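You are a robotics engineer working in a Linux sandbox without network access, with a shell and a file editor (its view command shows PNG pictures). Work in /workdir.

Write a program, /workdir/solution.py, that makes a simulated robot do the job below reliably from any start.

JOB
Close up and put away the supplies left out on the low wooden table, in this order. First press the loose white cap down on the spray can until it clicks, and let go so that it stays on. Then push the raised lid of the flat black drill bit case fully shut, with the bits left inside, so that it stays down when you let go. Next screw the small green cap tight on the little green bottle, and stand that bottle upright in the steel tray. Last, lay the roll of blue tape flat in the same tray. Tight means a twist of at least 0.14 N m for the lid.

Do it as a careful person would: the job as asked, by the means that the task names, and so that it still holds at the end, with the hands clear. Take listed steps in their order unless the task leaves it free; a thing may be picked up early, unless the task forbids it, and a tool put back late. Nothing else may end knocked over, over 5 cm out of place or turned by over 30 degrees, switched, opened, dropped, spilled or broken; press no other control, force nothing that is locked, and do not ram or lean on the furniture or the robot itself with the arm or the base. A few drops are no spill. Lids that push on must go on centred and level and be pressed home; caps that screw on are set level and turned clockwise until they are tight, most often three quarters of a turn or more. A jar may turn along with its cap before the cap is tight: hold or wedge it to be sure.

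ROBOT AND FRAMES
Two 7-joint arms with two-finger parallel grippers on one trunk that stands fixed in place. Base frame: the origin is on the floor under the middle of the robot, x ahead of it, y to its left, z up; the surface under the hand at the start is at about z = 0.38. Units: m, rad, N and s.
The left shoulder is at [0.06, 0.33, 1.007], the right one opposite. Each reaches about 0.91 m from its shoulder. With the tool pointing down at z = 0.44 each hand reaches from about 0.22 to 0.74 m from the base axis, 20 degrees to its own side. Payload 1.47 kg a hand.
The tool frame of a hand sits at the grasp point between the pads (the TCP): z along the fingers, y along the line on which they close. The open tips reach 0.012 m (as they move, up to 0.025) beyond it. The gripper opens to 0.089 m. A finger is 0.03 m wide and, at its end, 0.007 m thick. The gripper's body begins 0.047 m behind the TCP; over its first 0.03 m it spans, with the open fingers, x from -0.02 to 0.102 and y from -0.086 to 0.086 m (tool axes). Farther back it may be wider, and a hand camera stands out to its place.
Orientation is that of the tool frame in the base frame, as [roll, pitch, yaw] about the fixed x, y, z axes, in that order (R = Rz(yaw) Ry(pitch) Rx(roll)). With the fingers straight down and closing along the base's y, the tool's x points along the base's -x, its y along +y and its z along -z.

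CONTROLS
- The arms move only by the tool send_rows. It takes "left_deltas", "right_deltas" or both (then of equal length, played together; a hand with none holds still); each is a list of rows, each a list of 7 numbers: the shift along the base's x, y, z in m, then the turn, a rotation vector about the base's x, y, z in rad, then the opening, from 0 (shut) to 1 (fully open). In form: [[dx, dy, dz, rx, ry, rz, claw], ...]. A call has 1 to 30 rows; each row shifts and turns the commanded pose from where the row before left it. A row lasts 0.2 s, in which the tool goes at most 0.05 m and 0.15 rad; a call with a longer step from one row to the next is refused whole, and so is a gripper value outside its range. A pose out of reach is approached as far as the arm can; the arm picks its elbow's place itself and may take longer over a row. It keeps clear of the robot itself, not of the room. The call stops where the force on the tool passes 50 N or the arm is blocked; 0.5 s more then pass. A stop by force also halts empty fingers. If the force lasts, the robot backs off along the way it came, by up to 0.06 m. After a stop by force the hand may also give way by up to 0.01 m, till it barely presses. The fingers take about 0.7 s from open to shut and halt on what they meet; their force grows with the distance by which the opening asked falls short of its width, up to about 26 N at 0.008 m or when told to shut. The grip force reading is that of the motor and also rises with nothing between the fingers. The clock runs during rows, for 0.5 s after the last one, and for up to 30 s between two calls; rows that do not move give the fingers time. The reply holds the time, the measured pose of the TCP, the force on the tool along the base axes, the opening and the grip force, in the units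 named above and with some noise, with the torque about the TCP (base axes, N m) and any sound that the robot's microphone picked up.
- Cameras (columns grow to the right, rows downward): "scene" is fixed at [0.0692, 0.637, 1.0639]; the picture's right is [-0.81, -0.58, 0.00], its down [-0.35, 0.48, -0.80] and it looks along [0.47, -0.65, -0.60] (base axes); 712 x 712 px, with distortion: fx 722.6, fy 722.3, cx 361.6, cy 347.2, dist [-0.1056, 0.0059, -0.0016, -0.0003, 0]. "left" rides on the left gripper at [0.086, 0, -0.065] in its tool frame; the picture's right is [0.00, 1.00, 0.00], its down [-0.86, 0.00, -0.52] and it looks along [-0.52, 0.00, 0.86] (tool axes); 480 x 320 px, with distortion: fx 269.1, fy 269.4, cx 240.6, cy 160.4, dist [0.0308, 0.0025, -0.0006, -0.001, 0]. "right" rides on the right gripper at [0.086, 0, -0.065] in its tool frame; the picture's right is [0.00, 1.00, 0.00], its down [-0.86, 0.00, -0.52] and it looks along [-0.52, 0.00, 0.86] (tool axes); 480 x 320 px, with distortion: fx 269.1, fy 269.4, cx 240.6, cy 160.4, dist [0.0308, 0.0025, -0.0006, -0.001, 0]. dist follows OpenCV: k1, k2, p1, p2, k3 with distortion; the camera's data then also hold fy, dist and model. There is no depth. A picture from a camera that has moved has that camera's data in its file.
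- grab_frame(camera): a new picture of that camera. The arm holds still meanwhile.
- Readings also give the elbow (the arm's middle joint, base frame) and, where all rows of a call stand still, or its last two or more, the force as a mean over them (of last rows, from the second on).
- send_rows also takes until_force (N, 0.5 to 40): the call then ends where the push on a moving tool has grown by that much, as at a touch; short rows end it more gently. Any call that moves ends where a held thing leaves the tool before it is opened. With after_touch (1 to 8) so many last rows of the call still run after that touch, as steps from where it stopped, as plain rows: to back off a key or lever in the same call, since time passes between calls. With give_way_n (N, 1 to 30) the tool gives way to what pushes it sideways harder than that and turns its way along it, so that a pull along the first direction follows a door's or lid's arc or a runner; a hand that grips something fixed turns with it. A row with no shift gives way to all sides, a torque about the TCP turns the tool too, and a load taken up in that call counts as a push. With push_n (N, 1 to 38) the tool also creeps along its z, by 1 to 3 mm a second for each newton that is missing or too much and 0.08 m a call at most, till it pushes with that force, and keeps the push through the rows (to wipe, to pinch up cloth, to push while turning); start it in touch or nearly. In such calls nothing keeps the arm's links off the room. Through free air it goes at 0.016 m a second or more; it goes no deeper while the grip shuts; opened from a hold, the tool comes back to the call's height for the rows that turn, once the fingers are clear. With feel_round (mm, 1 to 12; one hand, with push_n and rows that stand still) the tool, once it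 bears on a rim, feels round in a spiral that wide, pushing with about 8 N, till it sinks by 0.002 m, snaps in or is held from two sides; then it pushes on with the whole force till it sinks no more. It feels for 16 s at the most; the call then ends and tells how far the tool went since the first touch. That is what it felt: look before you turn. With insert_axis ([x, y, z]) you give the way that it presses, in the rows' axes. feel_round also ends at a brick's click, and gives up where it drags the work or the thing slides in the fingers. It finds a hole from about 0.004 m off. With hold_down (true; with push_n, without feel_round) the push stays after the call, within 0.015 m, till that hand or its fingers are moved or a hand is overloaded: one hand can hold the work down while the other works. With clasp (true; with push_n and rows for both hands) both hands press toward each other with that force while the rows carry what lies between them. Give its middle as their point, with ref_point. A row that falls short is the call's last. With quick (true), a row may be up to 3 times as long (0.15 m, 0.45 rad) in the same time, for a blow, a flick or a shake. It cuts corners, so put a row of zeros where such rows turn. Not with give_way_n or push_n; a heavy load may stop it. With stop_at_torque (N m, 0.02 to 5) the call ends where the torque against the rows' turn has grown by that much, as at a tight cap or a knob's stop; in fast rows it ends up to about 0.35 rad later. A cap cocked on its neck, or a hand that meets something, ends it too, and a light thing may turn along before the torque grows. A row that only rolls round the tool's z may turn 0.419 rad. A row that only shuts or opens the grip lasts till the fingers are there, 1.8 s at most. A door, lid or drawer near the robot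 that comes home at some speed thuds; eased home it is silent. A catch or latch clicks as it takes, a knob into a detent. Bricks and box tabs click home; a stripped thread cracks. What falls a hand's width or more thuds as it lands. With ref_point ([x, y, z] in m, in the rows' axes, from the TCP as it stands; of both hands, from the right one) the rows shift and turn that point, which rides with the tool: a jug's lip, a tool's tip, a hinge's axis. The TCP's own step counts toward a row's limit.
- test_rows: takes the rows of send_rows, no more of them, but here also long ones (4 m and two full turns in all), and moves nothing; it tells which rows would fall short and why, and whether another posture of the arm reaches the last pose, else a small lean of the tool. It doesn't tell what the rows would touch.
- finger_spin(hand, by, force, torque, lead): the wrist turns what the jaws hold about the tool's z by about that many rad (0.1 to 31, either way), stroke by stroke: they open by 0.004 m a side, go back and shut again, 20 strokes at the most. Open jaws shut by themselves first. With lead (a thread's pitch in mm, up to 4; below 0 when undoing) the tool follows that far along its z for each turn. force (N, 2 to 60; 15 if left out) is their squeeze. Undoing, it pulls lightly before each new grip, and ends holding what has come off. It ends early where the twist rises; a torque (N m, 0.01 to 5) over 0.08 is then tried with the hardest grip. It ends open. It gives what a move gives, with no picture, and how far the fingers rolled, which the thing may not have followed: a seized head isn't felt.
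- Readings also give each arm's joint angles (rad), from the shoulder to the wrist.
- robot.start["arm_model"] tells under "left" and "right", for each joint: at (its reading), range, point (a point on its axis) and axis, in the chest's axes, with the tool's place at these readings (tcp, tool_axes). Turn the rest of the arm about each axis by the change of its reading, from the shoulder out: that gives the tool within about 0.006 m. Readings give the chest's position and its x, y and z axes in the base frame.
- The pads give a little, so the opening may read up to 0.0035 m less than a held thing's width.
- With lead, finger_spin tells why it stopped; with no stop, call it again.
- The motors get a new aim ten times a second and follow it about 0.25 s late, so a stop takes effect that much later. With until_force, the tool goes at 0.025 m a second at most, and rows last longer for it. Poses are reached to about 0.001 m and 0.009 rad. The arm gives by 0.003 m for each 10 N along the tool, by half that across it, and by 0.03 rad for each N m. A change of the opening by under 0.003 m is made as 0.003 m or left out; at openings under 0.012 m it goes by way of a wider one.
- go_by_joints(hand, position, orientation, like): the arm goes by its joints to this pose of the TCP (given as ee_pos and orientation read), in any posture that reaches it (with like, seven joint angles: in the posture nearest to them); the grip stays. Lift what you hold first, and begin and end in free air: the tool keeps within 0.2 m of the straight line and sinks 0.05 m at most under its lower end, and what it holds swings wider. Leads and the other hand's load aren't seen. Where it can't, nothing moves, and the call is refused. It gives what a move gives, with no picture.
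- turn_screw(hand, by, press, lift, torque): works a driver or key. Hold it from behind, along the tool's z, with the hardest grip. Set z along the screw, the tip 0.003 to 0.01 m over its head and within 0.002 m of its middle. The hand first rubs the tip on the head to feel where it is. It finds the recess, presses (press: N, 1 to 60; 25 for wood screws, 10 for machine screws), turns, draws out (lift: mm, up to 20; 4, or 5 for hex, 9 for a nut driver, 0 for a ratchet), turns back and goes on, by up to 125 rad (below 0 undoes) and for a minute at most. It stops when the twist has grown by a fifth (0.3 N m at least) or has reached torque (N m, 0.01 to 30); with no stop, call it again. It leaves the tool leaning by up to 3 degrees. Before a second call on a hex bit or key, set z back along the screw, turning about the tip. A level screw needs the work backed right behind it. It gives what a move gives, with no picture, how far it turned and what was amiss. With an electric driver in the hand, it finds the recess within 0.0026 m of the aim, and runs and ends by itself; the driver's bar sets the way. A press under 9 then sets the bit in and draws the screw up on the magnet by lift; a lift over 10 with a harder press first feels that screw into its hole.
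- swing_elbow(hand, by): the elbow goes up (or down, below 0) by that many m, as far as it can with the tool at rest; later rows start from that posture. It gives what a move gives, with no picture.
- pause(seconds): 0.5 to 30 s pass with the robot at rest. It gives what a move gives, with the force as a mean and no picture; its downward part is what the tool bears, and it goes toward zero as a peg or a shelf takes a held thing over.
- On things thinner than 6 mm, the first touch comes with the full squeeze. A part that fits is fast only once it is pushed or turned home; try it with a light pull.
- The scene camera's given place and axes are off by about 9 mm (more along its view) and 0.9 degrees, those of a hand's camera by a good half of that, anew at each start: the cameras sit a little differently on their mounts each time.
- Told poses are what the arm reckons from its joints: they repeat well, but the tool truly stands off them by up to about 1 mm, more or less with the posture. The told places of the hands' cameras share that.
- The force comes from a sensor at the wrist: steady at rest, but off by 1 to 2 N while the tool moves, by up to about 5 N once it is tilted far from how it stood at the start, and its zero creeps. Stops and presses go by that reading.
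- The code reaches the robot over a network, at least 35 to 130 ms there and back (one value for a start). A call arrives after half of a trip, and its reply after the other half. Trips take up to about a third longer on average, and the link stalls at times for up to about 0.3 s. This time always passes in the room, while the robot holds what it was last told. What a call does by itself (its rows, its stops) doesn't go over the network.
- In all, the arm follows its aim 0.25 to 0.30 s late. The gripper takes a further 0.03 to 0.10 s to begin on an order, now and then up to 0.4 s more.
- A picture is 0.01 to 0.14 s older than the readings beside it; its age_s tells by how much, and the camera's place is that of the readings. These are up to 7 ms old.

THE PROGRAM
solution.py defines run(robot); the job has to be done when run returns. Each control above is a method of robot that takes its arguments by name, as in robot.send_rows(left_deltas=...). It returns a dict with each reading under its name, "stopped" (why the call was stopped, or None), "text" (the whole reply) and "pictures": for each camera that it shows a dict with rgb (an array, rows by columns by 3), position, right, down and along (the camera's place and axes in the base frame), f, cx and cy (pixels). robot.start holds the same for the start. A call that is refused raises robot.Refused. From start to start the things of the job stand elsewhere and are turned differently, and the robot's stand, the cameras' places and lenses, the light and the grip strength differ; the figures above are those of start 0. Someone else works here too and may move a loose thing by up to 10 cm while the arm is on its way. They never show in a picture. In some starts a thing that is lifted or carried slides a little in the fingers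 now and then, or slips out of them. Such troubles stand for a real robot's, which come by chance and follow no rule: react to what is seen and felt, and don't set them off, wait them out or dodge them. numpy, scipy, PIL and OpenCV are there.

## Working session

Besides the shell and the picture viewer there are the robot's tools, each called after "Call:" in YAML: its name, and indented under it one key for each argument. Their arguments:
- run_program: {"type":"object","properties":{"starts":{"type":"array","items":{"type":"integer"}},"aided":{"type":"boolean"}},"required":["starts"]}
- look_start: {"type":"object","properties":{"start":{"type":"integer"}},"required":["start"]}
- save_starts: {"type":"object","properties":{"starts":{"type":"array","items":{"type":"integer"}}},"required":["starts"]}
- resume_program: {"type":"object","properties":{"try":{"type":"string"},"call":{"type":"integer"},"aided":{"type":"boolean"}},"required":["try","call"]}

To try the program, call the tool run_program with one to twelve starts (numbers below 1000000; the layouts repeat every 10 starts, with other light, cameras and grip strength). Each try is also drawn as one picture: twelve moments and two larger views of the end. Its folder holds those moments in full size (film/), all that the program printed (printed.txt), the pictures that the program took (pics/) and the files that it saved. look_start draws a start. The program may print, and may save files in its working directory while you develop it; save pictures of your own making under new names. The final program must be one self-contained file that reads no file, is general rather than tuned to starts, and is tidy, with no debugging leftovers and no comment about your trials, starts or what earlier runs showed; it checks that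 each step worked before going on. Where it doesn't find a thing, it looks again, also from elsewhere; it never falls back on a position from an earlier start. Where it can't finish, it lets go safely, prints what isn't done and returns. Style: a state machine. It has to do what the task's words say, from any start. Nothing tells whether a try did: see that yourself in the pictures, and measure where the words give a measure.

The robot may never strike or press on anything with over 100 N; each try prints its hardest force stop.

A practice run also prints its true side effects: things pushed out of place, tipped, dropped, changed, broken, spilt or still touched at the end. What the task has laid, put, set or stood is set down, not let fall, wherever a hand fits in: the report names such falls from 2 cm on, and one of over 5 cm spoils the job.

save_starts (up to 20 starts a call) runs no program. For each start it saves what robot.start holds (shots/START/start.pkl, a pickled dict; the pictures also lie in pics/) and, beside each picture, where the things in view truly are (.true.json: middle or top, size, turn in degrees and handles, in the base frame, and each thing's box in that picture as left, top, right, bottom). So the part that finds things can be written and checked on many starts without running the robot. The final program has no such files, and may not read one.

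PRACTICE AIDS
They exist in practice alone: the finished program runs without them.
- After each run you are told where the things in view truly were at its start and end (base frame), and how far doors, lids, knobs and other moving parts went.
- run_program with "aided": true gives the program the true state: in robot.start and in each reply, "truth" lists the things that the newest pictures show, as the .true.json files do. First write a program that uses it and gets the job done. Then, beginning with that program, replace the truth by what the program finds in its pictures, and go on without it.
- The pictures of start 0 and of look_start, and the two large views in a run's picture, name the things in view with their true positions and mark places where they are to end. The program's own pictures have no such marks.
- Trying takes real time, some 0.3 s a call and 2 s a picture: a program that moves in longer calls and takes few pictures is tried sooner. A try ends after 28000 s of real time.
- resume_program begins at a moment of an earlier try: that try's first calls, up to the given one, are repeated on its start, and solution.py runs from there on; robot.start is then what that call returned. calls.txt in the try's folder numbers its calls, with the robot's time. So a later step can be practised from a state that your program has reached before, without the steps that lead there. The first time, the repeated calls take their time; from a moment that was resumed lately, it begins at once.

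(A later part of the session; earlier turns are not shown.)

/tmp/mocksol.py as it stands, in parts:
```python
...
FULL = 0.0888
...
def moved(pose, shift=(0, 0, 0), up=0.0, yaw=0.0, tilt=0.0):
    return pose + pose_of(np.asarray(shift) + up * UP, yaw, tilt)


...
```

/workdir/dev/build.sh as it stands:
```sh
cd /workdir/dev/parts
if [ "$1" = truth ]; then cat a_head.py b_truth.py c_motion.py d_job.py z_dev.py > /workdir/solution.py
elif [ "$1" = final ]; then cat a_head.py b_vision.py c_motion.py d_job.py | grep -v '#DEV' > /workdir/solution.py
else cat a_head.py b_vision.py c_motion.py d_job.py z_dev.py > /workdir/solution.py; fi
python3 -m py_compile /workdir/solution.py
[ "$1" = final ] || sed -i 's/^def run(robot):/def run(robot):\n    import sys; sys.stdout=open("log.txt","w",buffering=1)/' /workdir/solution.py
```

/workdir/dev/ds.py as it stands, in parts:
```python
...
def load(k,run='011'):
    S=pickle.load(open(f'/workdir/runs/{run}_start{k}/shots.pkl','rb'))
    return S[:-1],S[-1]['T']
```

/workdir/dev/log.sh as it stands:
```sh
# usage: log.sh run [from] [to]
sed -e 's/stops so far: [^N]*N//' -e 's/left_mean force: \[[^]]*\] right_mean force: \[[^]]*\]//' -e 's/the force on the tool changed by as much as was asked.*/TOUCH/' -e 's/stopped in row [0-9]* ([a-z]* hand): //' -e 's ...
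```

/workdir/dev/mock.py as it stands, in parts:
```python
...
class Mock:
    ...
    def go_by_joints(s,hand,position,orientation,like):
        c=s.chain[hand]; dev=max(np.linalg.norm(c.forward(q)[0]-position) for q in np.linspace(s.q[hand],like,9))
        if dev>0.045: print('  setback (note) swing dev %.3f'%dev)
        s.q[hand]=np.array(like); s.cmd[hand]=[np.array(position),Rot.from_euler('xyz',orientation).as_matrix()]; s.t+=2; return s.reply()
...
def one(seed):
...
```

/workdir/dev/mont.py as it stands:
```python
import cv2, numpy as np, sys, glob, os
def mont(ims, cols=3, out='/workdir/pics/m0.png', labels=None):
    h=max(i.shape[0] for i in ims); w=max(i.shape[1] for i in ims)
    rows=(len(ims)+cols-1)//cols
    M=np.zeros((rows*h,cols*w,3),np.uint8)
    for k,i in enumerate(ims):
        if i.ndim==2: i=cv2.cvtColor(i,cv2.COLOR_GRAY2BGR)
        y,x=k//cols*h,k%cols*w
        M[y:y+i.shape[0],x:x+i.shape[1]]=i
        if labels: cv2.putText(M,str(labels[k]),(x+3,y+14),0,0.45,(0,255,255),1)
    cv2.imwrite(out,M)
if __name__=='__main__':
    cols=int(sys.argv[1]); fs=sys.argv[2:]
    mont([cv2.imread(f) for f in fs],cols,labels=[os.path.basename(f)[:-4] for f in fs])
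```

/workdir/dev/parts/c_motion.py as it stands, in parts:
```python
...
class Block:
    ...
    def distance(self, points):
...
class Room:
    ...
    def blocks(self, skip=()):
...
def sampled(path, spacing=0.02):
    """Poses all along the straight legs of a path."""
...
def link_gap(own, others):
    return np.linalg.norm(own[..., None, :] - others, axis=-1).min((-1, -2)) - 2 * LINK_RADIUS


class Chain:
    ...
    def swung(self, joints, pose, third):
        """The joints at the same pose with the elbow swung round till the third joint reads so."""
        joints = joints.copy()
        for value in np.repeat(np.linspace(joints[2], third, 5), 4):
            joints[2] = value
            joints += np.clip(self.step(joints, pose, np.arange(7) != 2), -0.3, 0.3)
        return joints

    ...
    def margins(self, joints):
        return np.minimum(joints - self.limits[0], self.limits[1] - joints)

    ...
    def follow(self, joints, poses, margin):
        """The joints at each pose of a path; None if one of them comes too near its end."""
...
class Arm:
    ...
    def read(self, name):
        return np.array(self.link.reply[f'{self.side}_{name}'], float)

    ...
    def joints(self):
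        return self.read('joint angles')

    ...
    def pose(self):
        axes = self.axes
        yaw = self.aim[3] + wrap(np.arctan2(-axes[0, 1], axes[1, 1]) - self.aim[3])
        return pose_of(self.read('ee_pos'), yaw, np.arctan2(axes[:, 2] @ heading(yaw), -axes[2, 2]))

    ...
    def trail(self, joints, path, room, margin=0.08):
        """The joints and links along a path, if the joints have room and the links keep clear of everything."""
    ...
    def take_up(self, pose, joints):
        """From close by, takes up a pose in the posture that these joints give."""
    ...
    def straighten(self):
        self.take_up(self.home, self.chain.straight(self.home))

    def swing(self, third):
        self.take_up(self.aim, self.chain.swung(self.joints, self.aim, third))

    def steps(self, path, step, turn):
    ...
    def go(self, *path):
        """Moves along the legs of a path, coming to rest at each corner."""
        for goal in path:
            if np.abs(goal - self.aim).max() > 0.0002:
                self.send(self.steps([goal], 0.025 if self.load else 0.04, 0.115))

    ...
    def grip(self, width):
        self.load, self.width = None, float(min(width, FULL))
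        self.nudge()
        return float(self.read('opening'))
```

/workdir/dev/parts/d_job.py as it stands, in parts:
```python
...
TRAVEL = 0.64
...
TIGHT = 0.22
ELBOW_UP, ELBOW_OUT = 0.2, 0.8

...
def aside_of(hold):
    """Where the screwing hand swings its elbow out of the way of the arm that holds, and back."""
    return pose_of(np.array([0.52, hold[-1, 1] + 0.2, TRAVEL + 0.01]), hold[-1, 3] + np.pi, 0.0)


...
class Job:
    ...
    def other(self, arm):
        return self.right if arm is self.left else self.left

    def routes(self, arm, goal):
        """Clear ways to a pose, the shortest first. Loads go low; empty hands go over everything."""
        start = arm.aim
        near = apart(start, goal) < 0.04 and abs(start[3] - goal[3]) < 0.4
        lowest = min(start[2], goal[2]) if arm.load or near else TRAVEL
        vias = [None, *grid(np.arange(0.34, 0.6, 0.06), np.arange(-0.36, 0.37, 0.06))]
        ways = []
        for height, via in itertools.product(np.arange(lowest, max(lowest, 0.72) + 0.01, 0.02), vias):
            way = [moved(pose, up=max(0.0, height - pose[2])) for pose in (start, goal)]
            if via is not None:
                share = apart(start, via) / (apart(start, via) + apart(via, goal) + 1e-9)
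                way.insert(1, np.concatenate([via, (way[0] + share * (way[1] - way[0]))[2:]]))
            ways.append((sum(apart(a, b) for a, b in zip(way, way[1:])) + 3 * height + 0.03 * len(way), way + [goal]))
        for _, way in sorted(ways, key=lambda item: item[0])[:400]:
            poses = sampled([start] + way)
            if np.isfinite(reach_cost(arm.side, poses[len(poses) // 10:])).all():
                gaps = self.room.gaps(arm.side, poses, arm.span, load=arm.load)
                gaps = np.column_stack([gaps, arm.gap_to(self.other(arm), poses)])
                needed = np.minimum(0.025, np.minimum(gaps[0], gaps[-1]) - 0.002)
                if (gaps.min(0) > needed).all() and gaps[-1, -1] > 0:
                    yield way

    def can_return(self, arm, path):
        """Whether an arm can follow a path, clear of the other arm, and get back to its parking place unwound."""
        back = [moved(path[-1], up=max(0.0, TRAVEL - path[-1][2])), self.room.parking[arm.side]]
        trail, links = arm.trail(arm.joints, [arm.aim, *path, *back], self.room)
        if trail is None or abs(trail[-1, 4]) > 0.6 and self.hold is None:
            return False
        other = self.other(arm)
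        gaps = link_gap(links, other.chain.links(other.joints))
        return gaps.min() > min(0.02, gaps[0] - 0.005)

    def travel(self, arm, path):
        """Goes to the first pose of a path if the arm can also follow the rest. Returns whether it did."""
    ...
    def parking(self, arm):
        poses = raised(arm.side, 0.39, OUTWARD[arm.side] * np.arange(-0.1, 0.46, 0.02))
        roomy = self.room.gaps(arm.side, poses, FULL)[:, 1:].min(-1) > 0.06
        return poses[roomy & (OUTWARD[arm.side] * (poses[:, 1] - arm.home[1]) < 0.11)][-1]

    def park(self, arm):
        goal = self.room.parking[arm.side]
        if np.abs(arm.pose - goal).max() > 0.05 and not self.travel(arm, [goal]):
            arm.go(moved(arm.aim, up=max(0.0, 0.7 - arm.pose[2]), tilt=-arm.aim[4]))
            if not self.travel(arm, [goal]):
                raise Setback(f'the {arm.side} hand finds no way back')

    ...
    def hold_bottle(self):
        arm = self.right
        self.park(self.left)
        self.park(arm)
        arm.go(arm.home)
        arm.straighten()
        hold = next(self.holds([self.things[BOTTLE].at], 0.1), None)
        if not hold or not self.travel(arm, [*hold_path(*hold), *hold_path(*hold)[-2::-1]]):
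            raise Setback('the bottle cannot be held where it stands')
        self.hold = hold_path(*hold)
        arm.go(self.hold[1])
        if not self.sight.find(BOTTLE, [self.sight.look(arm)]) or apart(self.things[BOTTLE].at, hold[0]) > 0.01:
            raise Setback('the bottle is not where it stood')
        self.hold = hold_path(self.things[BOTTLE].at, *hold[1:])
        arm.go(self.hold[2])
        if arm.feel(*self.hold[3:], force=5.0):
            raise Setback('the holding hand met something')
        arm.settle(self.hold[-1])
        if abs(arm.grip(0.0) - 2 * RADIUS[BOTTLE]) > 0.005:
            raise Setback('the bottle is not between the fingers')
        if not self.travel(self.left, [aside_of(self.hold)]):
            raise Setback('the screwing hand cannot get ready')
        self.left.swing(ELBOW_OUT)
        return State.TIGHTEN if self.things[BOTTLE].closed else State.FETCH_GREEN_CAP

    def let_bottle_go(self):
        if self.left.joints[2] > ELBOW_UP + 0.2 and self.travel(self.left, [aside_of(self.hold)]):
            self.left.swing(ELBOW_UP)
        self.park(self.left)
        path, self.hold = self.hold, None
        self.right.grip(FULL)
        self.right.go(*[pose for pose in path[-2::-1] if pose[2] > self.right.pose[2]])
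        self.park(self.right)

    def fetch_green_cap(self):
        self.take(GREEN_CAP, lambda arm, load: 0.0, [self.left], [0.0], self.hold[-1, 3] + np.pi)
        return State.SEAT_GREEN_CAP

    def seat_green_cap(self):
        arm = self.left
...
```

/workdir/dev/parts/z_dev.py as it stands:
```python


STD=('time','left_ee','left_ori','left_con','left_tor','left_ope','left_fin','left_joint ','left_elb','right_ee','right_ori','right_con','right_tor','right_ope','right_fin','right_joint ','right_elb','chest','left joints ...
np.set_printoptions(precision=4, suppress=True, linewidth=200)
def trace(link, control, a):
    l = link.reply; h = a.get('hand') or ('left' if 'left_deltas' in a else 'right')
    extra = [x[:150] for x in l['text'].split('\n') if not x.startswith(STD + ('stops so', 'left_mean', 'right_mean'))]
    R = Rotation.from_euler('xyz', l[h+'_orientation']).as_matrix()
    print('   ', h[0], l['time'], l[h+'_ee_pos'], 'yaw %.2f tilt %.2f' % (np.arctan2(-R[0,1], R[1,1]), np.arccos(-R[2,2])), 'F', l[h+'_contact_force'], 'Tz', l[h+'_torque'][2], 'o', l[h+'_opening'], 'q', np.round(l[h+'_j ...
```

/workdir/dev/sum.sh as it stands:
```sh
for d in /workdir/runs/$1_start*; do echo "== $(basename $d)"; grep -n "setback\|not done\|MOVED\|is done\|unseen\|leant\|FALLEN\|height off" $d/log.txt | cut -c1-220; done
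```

```bash
cd /workdir/dev; python3 - <<'E'
p='parts/c_motion.py'; s=open(p).read()
s=s.replace('''        self.take_up(self.aim, self.chain.swung(self.joints, self.aim, third))
''','''        pose = self.aim
        for value in np.linspace(self.joints[2], third, 3)[1:]:
            self.take_up(pose, self.chain.swung(self.joints, pose, value))
''')
open(p,'w').write(s)
E
sed -i 's/ELBOW_UP, ELBOW_OUT = 0.2, 0.8/ELBOW_UP, ELBOW_OUT = 0.2, 1.0/' parts/d_job.py; python3 mock.py 0 0
cat > t9.py <<'E'
import sys; seed=int(sys.argv[1]); sys.argv=['x']
import mock, numpy as np
S=mock.S
old=S.Job.can_return
def cr(self,arm,path):
    r=old(self,arm,path)
    if not r:
        back=[S.moved(path[-1], up=max(0.0, S.TRAVEL - path[-1][2])), self.room.parking[arm.side]]
        tr=arm.chain.follow(arm.joints,S.sampled([arm.aim,*path,*back],.01),-1)
        t2,links=arm.trail(arm.joints,[arm.aim,*path,*back],self.room)
        o=self.other(arm)
        print('CR',arm.side,path[-1],None if tr is None else (arm.chain.margins(tr).min(0).round(2),tr[-1].round(2)),t2 is None,None if t2 is None else S.link_gap(links,o.chain.links(o.joints)).min(),file=sys.stderr)
        if tr is not None and t2 is None:
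            L=np.array([arm.chain.links(j) for j in tr])[:,:-2]; print([(round(b.distance(L).min()-S.LINK_RADIUS,3).item(),b.distance(L).min(0).argmin().item()) for b in self.room.blocks()][:3],file=sys.stderr)
    return r
S.Job.can_return=cr
print(mock.one(seed))
E
for s in 3 1 25; do python3 t9.py $s 2>&1 | awk 'NR<=4 || NR%30==0 || /DONE|FAIL/' | cut -c1-260; done
```

```text
CR right [ 0.4033  0.0552  0.6457 -0.2402  0.52  ] None True None
CR right [ 0.4033  0.0552  0.6457 -0.2402  0.52  ] None True None
CR right [ 0.4033  0.0552  0.6457 -0.2402  0.52  ] None True None
CR left [ 0.4271 -0.1156  0.4094  4.5     0.15  ] (array([1.53, 0.18, 1.46, 0.54, 0.82, 1.86, 0.16]), array([-1.52,  1.18,  1.59,  2.61, -1.35,  1.25, -1.68])) False 0.07890385204858584
3 DONE t=255 calls=168 cpu=15 0.87 0.31 0.36 1.52r1 1.36 1.01 1.52r1 0.25 0.00 11.38 11.11 13.61 13.17 0.36 0.41 0.47 13.67 12.94 setback (note) swing dev 0.048 | setback: no clear way to the tray
CR right [ 0.4013 -0.1124  0.6449 -0.3615  0.61  ] (array([1.65, 0.62, 1.89, 0.58, 0.27, 0.87, 0.45]), array([ 0.99,  0.63, -1.16,  2.28, -2.28, -0.79, -0.32])) False 0.22983214443410555
CR left [ 0.44   -0.103   0.5265  2.9801  0.    ] (array([1.4 , 0.39, 1.46, 0.53, 1.48, 1.92, 0.88]), array([-1.66,  1.12,  1.59,  2.63, -1.32,  1.19, -1.69])) False 0.008222451927526242
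CR left [ 0.44   -0.103   0.5265  2.9801  0.    ] (array([1.4 , 0.39, 1.46, 0.53, 1.5 , 1.92, 0.88]), array([-1.66,  1.11,  1.59,  2.63, -1.32,  1.19, -1.69])) False 0.009007783245104165
CR left [ 0.44   -0.103   0.5265  2.9801  0.    ] (array([1.4 , 0.39, 1.46, 0.53, 1.42, 1.91, 0.88]), array([-1.66,  1.13,  1.59,  2.63, -1.32,  1.2 , -1.69])) False 0.009008291601571863
CR left [ 0.44   -0.103   0.5265  2.9801  0.    ] (array([1.4 , 0.42, 1.46, 0.53, 1.4 , 1.9 , 0.88]), array([-1.66,  1.13,  1.59,  2.63, -1.33,  1.2 , -1.69])) False 0.003705178950864349
1 FAIL t=383 calls=222 cpu=10 1.09 0.71 0.55 2.54r5 1.81 0.74 2.54r1 0.26 0.00 0.17 2.54r1 2.54r1 0.26 0.00 0.17 2.54r1 2.54r1 0.26 0.00 0.17 2.54r1 2.54r1 0.26 0.00 0.17 setback (note) swing dev 0.047 | setback: no clear way to the bottle | setback (note) swi
CR left [0.3515 0.0516 0.515  0.6    0.    ] (array([ 0.9 ,  0.92, -0.04,  0.39,  1.87,  1.71,  0.3 ]), array([-2.01,  0.16,  1.79,  2.73, -0.35,  0.47, -2.34])) True None
[(0.064, 12), (0.266, 6), (0.26, 6)]
CR left [0.3515 0.0516 0.515  0.6    0.    ] (array([ 0.91,  0.92, -0.03,  0.39,  1.87,  1.71,  0.3 ]), array([-2.01,  0.16,  1.79,  2.73, -0.35,  0.47, -2.34])) True None
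[(0.064, 12), (0.266, 6), (0.26, 6)]
[(0.061, 12), (0.234, 6), (0.26, 6)]
[(0.07, 12), (0.266, 6), (0.26, 6)]
CR left [ 0.2827  0.0271  0.409  -0.6     0.    ] (array([ 0.82,  0.56, -0.28,  0.34,  1.43,  1.44, -0.76]), array([-1.49, -0.21,  1.42,  2.72,  0.45,  0.49, -2.92])) True None
25 DONE t=244 calls=165 cpu=23 1.55 0.88 1.34 2.85r53 2.03 1.66 2.85r0 0.24 0.00 11.07 10.86 10.96 10.99 11.01 11.02 9.09 7.96 8.94 12.12 14.05 0.34 7.88 7.75 setback: no clear way to the tray | setback (note) swing dev 0.073
```

```bash
cd /workdir/dev; python3 - <<'E'
p='parts/d_job.py'; s=open(p).read()
s=s.replace('''        back = [moved(path[-1], up=max(0.0, TRAVEL - path[-1][2])), self.room.parking[arm.side]]
''','''        back = [moved(path[-1], up=max(0.0, TRAVEL - path[-1][2])), self.room.parking[arm.side]]
        if self.hold is not None:
            back = []
''')
s=s.replace("lowest = min(start[2], goal[2]) if arm.load or near else TRAVEL","lowest = min(start[2], goal[2]) if arm.load or near else min(start[2], TRAVEL) if self.hold is not None else TRAVEL")
s=s.replace('''        if self.left.joints[2] > ELBOW_UP + 0.2 and self.travel(self.left, [aside_of(self.hold)]):
            self.left.swing(ELBOW_UP)
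        self.park(self.left)
''','''        if self.left.pose[2] < 0.7 and self.travel(self.left, [aside_of(self.hold)]):
            self.left.swing(ELBOW_UP)
        self.park(self.left)
        if not self.left.load:
            self.left.go(self.left.home)
            self.left.straighten()
''')
s=s.replace('''        self.right.grip(FULL)
        self.right.go(*[pose''','''        self.park(self.left)
        self.right.grip(FULL)
        self.right.go(*[pose''')
open(p,'w').write(s)
E
sed -i 's/if dev>0.045:/if dev>0.06:/' mock.py;  OMP_NUM_THREADS=1 timeout 570 python3 mock.py 0 50 | cut -c1-260 | awk '{ if ($2!="DONE" || $0 ~ /setback/) print; else n++ } END {print n, "clean"}'; sh build.sh truth
```

```text
37 DONE t=228 calls=145 cpu=8 0.86 0.52 0.40 1.39r11 1.39 1.18 1.39r1 0.24 0.00 10.76 10.53 8.17 7.55 setback (note) swing dev 0.069
49 clean
```

```bash
cd /workdir/dev; python3 - <<'E'
p='parts/d_job.py'; s=open(p).read()
a=s.index('    def let_bottle_go'); b=s.index('    def fetch_green_cap')
s=s[:a]+'''    def let_bottle_go(self):
        left, right = self.arms
        if left.pose[2] < 0.7 and self.travel(left, [aside_of(self.hold)]):
            left.swing(ELBOW_UP)
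        self.park(left)
        path, self.hold = self.hold, None
        right.grip(FULL)
        right.go(*[pose for pose in path[-2::-1] if pose[2] > right.pose[2]])
        self.park(right)
        if not left.load:
            left.go(left.home)
            left.straighten()

'''+s[b:]
open(p,'w').write(s)
E
sh build.sh truth
```

```text
(no output)
```

Call:
run_program:
  starts: [20,28,27,26,21,29]
  aided: true

```text
start 20: the program ran to its end; ended at 318 s after 241 calls; force stops 0; side effects: none; picture: runs/021_start20/film.png
truly, at the start (base frame, m): spray can middle [0.383, -0.396, 0.469], turned 67.0 degrees; drill bit case lid middle [0.545, 0.01, 0.428], turned to 100.0 degrees (shut 0.0, open 120.0); empty oil bottle middle [0.7, 0.169, 0.444], turned -156.0 degrees; bolt dish top [0.311, 0.009, 0.384], turned -5.0 degrees; insulating tape middle [0.409, 0.137, 0.389], turned -175.0 degrees; lid middle [0.28, -0.17, 0.406], turned -90.0 degrees; lid middle [0.57, 0.25, 0.388], turned -90.0 degrees; job sheet middle [0.556, 0.135, 0.381], its own corners [[0.511, 0.214, 0.38], [0.466, 0.119, 0.381], [0.6, 0.057, 0.38], [0.645, 0.152, 0.38]], 100% lying open; drill bit case middle [0.51, 0.01, 0.39], turned -90.0 degrees; parts tray middle [0.311, 0.009, 0.392], turned -5.0 degrees; drill bit middle [0.524, 0.01, 0.387], turned -90.0 degrees; drill bit middle [0.51, 0.015, 0.387], turned -90.0 degrees; drill bit middle [0.496, 0.02, 0.387], turned -90.0 degrees; box bolt middle [0.324, 0.049, 0.39], turned -40.0 degrees
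truly, at the end (base frame, m): spray can middle [0.384, -0.397, 0.469], turned 67.0 degrees; drill bit case lid middle [0.512, 0.008, 0.403], turned to -0.0 degrees (shut 0.0, open 120.0); lid middle [0.384, -0.397, 0.553], turned 4.0 degrees
truly, parts that move: drill bit case lid turns from 0 (shut) to 120 (open) degrees: 100 at the start, -0 to 100 on the way, -0 at the end

start 28: the program ran to its end; ended at 292 s after 219 calls; force stops 0; side effects: none; picture: runs/021_start28/film.png
truly, at the start (base frame, m): spray can middle [0.598, -0.285, 0.469], turned -28.0 degrees; drill bit case lid middle [0.545, -0.19, 0.428], turned to 100.0 degrees (shut 0.0, open 120.0); empty oil bottle middle [0.726, -0.116, 0.444], turned 1.0 degrees; bolt dish top [0.361, -0.234, 0.384], turned 147.0 degrees; insulating tape middle [0.395, -0.079, 0.389], turned -21.0 degrees; lid middle [0.57, 0.05, 0.388], turned -90.0 degrees; job sheet middle [0.556, -0.064, 0.381], its own corners [[0.511, 0.014, 0.38], [0.466, -0.081, 0.381], [0.6, -0.143, 0.38], [0.645, -0.048, 0.38]], 100% lying open; drill bit middle [0.496, -0.18, 0.387], turned -90.0 degrees; drill bit middle [0.51, -0.185, 0.387], turned -90.0 degrees; drill bit middle [0.524, -0.19, 0.387], turned -90.0 degrees; drill bit case middle [0.51, -0.19, 0.39], turned -90.0 degrees; box bolt middle [0.372, -0.291, 0.39], turned 112.0 degrees; lid middle [0.28, -0.37, 0.406], turned -90.0 degrees; box bolt middle [0.331, -0.263, 0.39], turned 112.0 degrees; parts tray middle [0.361, -0.234, 0.392], turned 147.0 degrees
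truly, at the end (base frame, m): spray can middle [0.598, -0.285, 0.469], turned -28.0 degrees; drill bit case lid middle [0.51, -0.19, 0.403], turned to -0.0 degrees (shut 0.0, open 120.0); empty oil bottle middle [0.403, -0.25, 0.448], turned -35.0 degrees; bolt dish top [0.361, -0.234, 0.384], turned 147.0 degrees; insulating tape middle [0.332, -0.215, 0.393], turned 37.0 degrees; lid middle [0.403, -0.25, 0.508], turned 14.0 degrees; lid middle [0.598, -0.285, 0.553], turned 45.0 degrees; box bolt middle [0.372, -0.291, 0.39], turned 112.0 degrees; box bolt middle [0.331, -0.263, 0.39], turned 112.0 degrees
truly, parts that move: drill bit case lid turns from 0 (shut) to 120 (open) degrees: 100 at the start, -0 to 100 on the way, -0 at the end

start 27: the program ran to its end; ended at 282 s after 203 calls; force stops 0; side effects: none; picture: runs/021_start27/film.png
truly, at the start (base frame, m): spray can middle [0.46, -0.164, 0.469], turned -158.0 degrees; drill bit case lid middle [0.545, 0.11, 0.428], turned to 100.0 degrees (shut 0.0, open 120.0); empty oil bottle middle [0.726, 0.166, 0.444], turned -2.0 degrees; bolt dish top [0.374, 0.085, 0.384], turned 81.0 degrees; insulating tape middle [0.43, 0.22, 0.389], turned -90.0 degrees; drill bit middle [0.496, 0.12, 0.387], turned -90.0 degrees; job sheet middle [0.556, 0.235, 0.381], its own corners [[0.511, 0.314, 0.38], [0.466, 0.219, 0.381], [0.601, 0.157, 0.38], [0.645, 0.252, 0.38]], 100% lying open; drill bit middle [0.51, 0.115, 0.387], turned -90.0 degrees; box bolt middle [0.335, 0.101, 0.39], turned 46.0 degrees; drill bit case middle [0.51, 0.11, 0.39], turned -90.0 degrees; lid middle [0.57, 0.35, 0.388], turned -90.0 degrees; drill bit middle [0.524, 0.11, 0.387], turned -90.0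 degrees; parts tray middle [0.374, 0.085, 0.392], turned 81.0 degrees; box bolt middle [0.327, 0.051, 0.39], turned 46.0 degrees; lid middle [0.28, -0.07, 0.406], turned -90.0 degrees
truly, at the end (base frame, m): spray can middle [0.46, -0.164, 0.469], turned -158.0 degrees; drill bit case lid middle [0.512, 0.109, 0.403], turned to -0.0 degrees (shut 0.0, open 120.0); empty oil bottle middle [0.377, 0.039, 0.448], turned 16.0 degrees; bolt dish top [0.374, 0.085, 0.384], turned 81.0 degrees; insulating tape middle [0.381, 0.12, 0.393], turned 47.0 degrees; lid middle [0.46, -0.164, 0.553], turned 4.0 degrees; lid middle [0.377, 0.039, 0.508], turned 44.0 degrees; job sheet middle [0.556, 0.235, 0.381], its own corners [[0.511, 0.314, 0.38], [0.466, 0.219, 0.381], [0.601, 0.157, 0.38], [0.645, 0.252, 0.38]], 100% lying open
truly, parts that move: drill bit case lid turns from 0 (shut) to 120 (open) degrees: 100 at the start, -0 to 100 on the way, -0 at the end

start 26: the program ran to its end; ended at 265 s after 203 calls; force stops 0; side effects: none; picture: runs/021_start26/film.png
truly, at the start (base frame, m): spray can middle [0.498, -0.139, 0.469], turned 89.0 degrees; drill bit case lid middle [0.545, 0.01, 0.428], turned to 100.0 degrees (shut 0.0, open 120.0); empty oil bottle middle [0.685, 0.08, 0.444], turned 95.0 degrees; bolt dish top [0.29, -0.02, 0.384], turned -91.0 degrees; insulating tape middle [0.419, 0.006, 0.389], turned -74.0 degrees; lid middle [0.28, -0.17, 0.406], turned -90.0 degrees; box bolt middle [0.331, -0.03, 0.39], turned -126.0 degrees; parts tray middle [0.29, -0.02, 0.392], turned -91.0 degrees; drill bit case middle [0.51, 0.01, 0.39], turned -90.0 degrees; box bolt middle [0.332, 0.02, 0.39], turned -126.0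 degrees; drill bit middle [0.524, 0.01, 0.387], turned -90.0 degrees; drill bit middle [0.51, 0.015, 0.387], turned -90.0 degrees; drill bit middle [0.496, 0.02, 0.387], turned -90.0 degrees; lid middle [0.57, 0.25, 0.388], turned -90.0 degrees; job sheet middle [0.556, 0.135, 0.381], its own corners [[0.511, 0.214, 0.38], [0.466, 0.119, 0.381], [0.6, 0.057, 0.38], [0.645, 0.152, 0.38]], 100% lying open
truly, at the end (base frame, m): spray can middle [0.498, -0.139, 0.469], turned 89.0 degrees; drill bit case lid middle [0.512, 0.008, 0.403], turned to -0.0 degrees (shut 0.0, open 120.0); empty oil bottle middle [0.281, 0.023, 0.448], turned -169.0 degrees; insulating tape middle [0.29, -0.055, 0.393], turned 174.0 degrees; lid middle [0.498, -0.139, 0.553], turned -83.0 degrees; seat lock hook middle [0.35, 0.64, 0.724], slid to -0.0 (shut 0.0, open 0.012); lid middle [0.281, 0.023, 0.508], turned 125.0 degrees
truly, parts that move: drill bit case lid turns from 0 (shut) to 120 (open) degrees: 100 at the start, -0 to 100 on the way, -0 at the end; seat lock hook slides from 0 (shut) to 12 (open) mm: -0 at the start, -0 to -0 on the way, -0 at the end

start 21: the program ran to its end; ended at 277 s after 215 calls; force stops 0; side effects: none; picture: runs/021_start21/film.png
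truly, at the start (base frame, m): spray can middle [0.518, -0.203, 0.469], turned -45.0 degrees; drill bit case lid middle [0.545, 0.01, 0.428], turned to 100.0 degrees (shut 0.0, open 120.0); empty oil bottle middle [0.678, -0.028, 0.444], turned 129.0 degrees; bolt dish top [0.311, -0.003, 0.384], turned 83.0 degrees; insulating tape middle [0.43, 0.12, 0.389], turned -90.0 degrees; lid middle [0.28, -0.17, 0.406], turned -90.0 degrees; lid middle [0.57, 0.25, 0.388], turned -90.0 degrees; job sheet middle [0.556, 0.135, 0.381], its own corners [[0.511, 0.214, 0.38], [0.466, 0.119, 0.381], [0.6, 0.057, 0.38], [0.645, 0.152, 0.38]], 100% lying open; box bolt middle [0.265, -0.038, 0.39], turned 48.0 degrees; parts tray middle [0.311, -0.003, 0.392], turned 83.0 degrees; drill bit case middle [0.51, 0.01, 0.39], turned -90.0 degrees
truly, at the end (base frame, m): spray can middle [0.518, -0.202, 0.469], turned -45.0 degrees; drill bit case lid middle [0.511, 0.009, 0.403], turned to -0.0 degrees (shut 0.0, open 120.0); empty oil bottle middle [0.315, -0.048, 0.448], turned 126.0 degrees; bolt dish top [0.311, -0.003, 0.384], turned 83.0 degrees; insulating tape middle [0.316, 0.032, 0.393], turned 151.0 degrees; lid middle [0.518, -0.202, 0.553], turned 13.0 degrees; lid middle [0.315, -0.048, 0.508], turned 45.0 degrees
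truly, parts that move: drill bit case lid turns from 0 (shut) to 120 (open) degrees: 100 at the start, -0 to 100 on the way, -0 at the end

start 29: the program ran to its end; ended at 302 s after 219 calls; force stops 0; side effects: none; picture: runs/021_start29/film.png
truly, at the start (base frame, m): spray can middle [0.502, -0.241, 0.469], turned 53.0 degrees; drill bit case lid middle [0.545, 0.01, 0.428], turned to 100.0 degrees (shut 0.0, open 120.0); empty oil bottle middle [0.665, 0.084, 0.444], turned -69.0 degrees; bolt dish top [0.299, -0.017, 0.384], turned -21.0 degrees; insulating tape middle [0.43, 0.12, 0.389], turned -90.0 degrees; lid middle [0.57, 0.25, 0.388], turned -90.0 degrees; job sheet middle [0.556, 0.135, 0.381], its own corners [[0.511, 0.214, 0.38], [0.466, 0.119, 0.381], [0.6, 0.057, 0.38], [0.645, 0.152, 0.38]], 100% lying open; drill bit middle [0.496, 0.02, 0.387], turned -90.0 degrees; drill bit middle [0.51, 0.015, 0.387], turned -90.0 degrees; drill bit middle [0.524, 0.01, 0.387], turned -90.0 degrees; drill bit case middle [0.51, 0.01, 0.39], turned -90.0 degrees; lid middle [0.28, -0.17, 0.406], turned -90.0 degrees; box bolt middle [0.322, 0.018, 0.39], turned -56.0 degrees
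truly, at the end (base frame, m): spray can middle [0.502, -0.241, 0.469], turned 54.0 degrees; drill bit case lid middle [0.511, 0.008, 0.403], turned to -0.0 degrees (shut 0.0, open 120.0); empty oil bottle middle [0.255, -0.009, 0.448], turned 110.0 degrees; bolt dish top [0.299, -0.017, 0.384], turned -21.0 degrees; insulating tape middle [0.331, -0.028, 0.393], turned 64.0 degrees; lid middle [0.502, -0.241, 0.553], turned 23.0 degrees; seat lock hook middle [0.35, 0.64, 0.724], slid to -0.0 (shut 0.0, open 0.012); lid middle [0.255, -0.009, 0.508], turned -100.0 degrees
truly, parts that move: drill bit case lid turns from 0 (shut) to 120 (open) degrees: 100 at the start, -0 to 100 on the way, -0 at the end; seat lock hook slides from 0 (shut) to 12 (open) mm: -0 at the start, -0 to -0 on the way, -0 at the end
```

```bash
cd /workdir; sh dev/sum.sh 021; grep -c "test:" runs/021*/log.txt
```

```text
== 021_start20
59:  setback: the bottle slipped from the fingers
240:the job is done
== 021_start21
218:the job is done
== 021_start26
207:the job is done
== 021_start27
206:the job is done
== 021_start28
247:the job is done
== 021_start29
221:the job is done
runs/021_start20/log.txt:0
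runs/021_start21/log.txt:0
runs/021_start26/log.txt:0
runs/021_start27/log.txt:0
runs/021_start28/log.txt:0
runs/021_start29/log.txt:0
```

```bash
cd /workdir; sh dev/log.sh 021_start20 44 75 | cut -c1-250; grep -n "slipped\|left the" runs/021_start20/log.txt | cut -c100-600; sed -n 58p runs/021_start20/log.txt
```

```text
44 l 63.8 [0.5107,0.0088,0.4302] yaw 0.00 tilt 0.01 F [-2.2,1.6,8.0] Tz 0.0 o 0.0 q [0.4,1.5,0.2,1.3,-0.5,0.4,-2.2]
45 l 64.6 [0.5108,0.0087,0.4301] yaw 0.00 tilt 0.01 F [-3.1,2.5,12.2] Tz 0.0 o 0.0 q [0.4,1.5,0.2,1.3,-0.5,0.4,-2.2]
46 l 65.6 [0.5087,0.0099,0.4301] yaw -0.00 tilt 0.01 F [0.4,-0.5,0.7] Tz 0.01 o 0.0 q [0.4,1.5,0.2,1.3,-0.6,0.4,-2.2]
47 l 66.9 [0.5087,0.0099,0.5199] yaw 0.00 tilt 0.01 F [0.0,0.0,0.1] Tz 0.01 o 0.0 q [0.4,1.2,0.2,1.6,-0.6,0.4,-2.1]
48 l 68.3 [0.5086,0.0096,0.5199] yaw -0.00 tilt 0.01 F [-0.1,0.0,0.2] Tz 0.01 o 0.0887 q [0.4,1.2,0.2,1.6,-0.6,0.4,-2.1]
49 stage bottle
50 hold [ 0.46   -0.116   0.38    0.1913  0.96  ] cost 1.07 gap 0.057 rank 2
51 try bottle left cost 0.83 [ 0.6965  0.169   0.5105 -0.      0.3   ]
52 l 70.6 [0.509,0.0097,0.6404] yaw 0.00 tilt 0.01 F [0.1,-0.3,0.1] Tz 0.0 o 0.0887 q [0.3,0.9,0.3,1.8,-0.5,0.5,-2.2]
53 l 72.7 [0.6968,0.1695,0.6399] yaw 0.00 tilt 0.30 F [0.7,0.8,-1.0] Tz -0.01 o 0.0887 q [0.1,1.0,0.2,1.6,-0.7,0.3,-2.4]
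54 l 73.9 [0.6966,0.169,0.5801] yaw -0.00 tilt 0.30 F [-0.3,0.2,-0.9] Tz 0.0 o 0.0887 q [0.1,1.2,0.1,1.4,-0.7,0.3,-2.4]
55 l 75.3 [0.6966,0.1693,0.5456] yaw -0.00 tilt 0.30 F [-0.1,0.6,-0.7] Tz -0.02 o 0.0461 q [0.1,1.3,0.1,1.4,-0.7,0.2,-2.3]
56 l 77.5 [0.6971,0.1686,0.5106] yaw -0.00 tilt 0.30 F [0.0,0.4,-0.5] Tz 0.0 o 0.0461 q [0.1,1.4,0.1,1.2,-0.7,0.2,-2.3]
57 l 78.8 [0.6971,0.1687,0.5111] yaw 0.00 tilt 0.30 F [0.1,0.4,0.9] Tz 0.01 o 0.0265 q [0.1,1.4,0.1,1.2,-0.7,0.2,-2.3]
58 l 80.0 [0.6959,0.169,0.5353] yaw 0.00 tilt 0.30 F [0.1,0.5,-0.3] Tz -0.01 o 0.0 q [0.1,1.3,0.1,1.3,-0.7,0.2,-2.3] the held thing left the tool; the commanded pose is now the measured one
59 setback: the bottle slipped from the fingers
60 recover
61 l 81.4 [0.6962,0.1692,0.536] yaw 0.00 tilt 0.30 F [0.0,0.3,1.5] Tz 0.0 o 0.0121 q [0.1,1.3,0.1,1.3,-0.7,0.2,-2.3]
62 r 82.3 [0.3902,-0.2998,0.7806] yaw -0.46 tilt 0.00 F [-0.1,0.2,0.2] Tz 0.0 o 0.0887 q [0.0,-0.1,0.1,2.7,-0.0,0.5,-2.6]
63 l 83.8 [0.6965,0.169,0.6397] yaw 0.00 tilt 0.30 F [0.5,0.3,-0.3] Tz 0.0 o 0.0121 q [0.1,1.0,0.2,1.6,-0.7,0.3,-2.4]
64 l 86.4 [0.3896,0.3198,0.7798] yaw 0.52 tilt 0.01 F [0.0,-0.6,0.2] Tz 0.01 o 0.0121 q [-0.5,-0.1,0.5,2.8,0.1,0.4,-2.6]
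65 l 87.8 [0.39,0.3198,0.7795] yaw 0.52 tilt 0.00 F [0.1,-0.4,-0.2] Tz 0.01 o 0.0887 q [-0.5,-0.1,0.5,2.7,0.1,0.4,-2.6]
66 r 88.6 [0.3902,-0.2998,0.7806] yaw -0.46 tilt 0.00 F [-0.2,-0.3,-0.2] Tz -0.01 o 0.0887 q [0.0,-0.1,0.1,2.7,-0.0,0.5,-2.6]
67 survey
68 l 89.8 [0.4206,0.2239,0.76] yaw 0.27 tilt 0.00 F [-0.2,-0.4,0.1] Tz 0.01 o 0.0887 q [-0.3,0.2,0.6,2.6,-0.2,0.4,-2.4]
69 take up [-0.321  0.169  0.574  2.587 -0.23   0.426 -2.421] [-0.2682  0.2479  0.5     2.4371 -0.039   0.6632 -2.6166]
70 l 90.9 [0.4196,0.2239,0.7604] yaw 0.26 tilt 0.20 F [-0.2,-0.4,0.7] Tz 0.0 o 0.0887 q [-0.3,0.2,0.5,2.4,-0.0,0.7,-2.6]
71 l 91.7 [0.4201,0.2237,0.7592] yaw 0.26 tilt 0.20 F [-0.3,-0.6,0.5] Tz 0.0 o 0.0887 q [-0.3,0.3,0.5,2.4,-0.0,0.7,-2.6]
72 l 94.4 [0.4003,0.1635,0.7] yaw 1.32 tilt 0.25 F [-0.2,-0.6,0.5] Tz 0.01 o 0.0887 q [-0.1,0.4,0.5,2.6,0.3,0.2,-1.8]
73 r 95.6 [0.4202,-0.2016,0.7595] yaw -0.21 tilt 0.01 F [0.3,0.0,-0.4] Tz 0.0 o 0.0887 q [0.2,0.2,0.2,2.6,-0.1,0.4,-2.5]
74 take up [ 0.155  0.161  0.178  2.562 -0.086  0.429 -2.524] [-0.2143  0.266   0.5     2.4129 -0.0521  0.6719 -2.6064]
75 r 96.8 [0.4199,-0.2026,0.7599] yaw -0.21 tilt 0.20 F [0.3,-0.1,-0.6] Tz -0.01 o 0.0887 q [-0.2,0.3,0.5,2.4,-0.1,0.7,-2.6]
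1.3, 0.1, 1.3, -0.7, 0.2, -2.3] stopped in row 2 (left hand): the held thing left the tool; the commanded pose is now the measured one

    l 80.0 [0.6959, 0.169, 0.5353] yaw 0.00 tilt 0.30 F [0.1, 0.5, -0.3] Tz -0.01 o 0.0 q [0.1, 1.3, 0.1, 1.3, -0.7, 0.2, -2.3] stopped in row 2 (left hand): the held thing left the tool; the commanded pose is now the measured one
```

```bash
cd /workdir/dev; cat > v0.py <<'E'
import pickle,sys,numpy as np,cv2
from mont import mont
S=pickle.load(open(f'/workdir/runs/{sys.argv[1]}/shots.pkl','rb'))
H=[s for s in S if s['cam']!='scene']
print(len(S),len(H))
idx=[int(a) for a in sys.argv[2:]] or range(len(H))
sc=1 if len(idx)<=9 else .625
mont([cv2.resize(H[i]['pic']['rgb'][...,::-1],None,fx=sc,fy=sc,interpolation=cv2.INTER_AREA) for i in idx],3 if sc==1 else 6,labels=[f"{i} {H[i]['cam'][0]} {H[i].get('load') or ''}" for i in idx])
E
python3 v0.py 021_start21
```

```text
36 35
```

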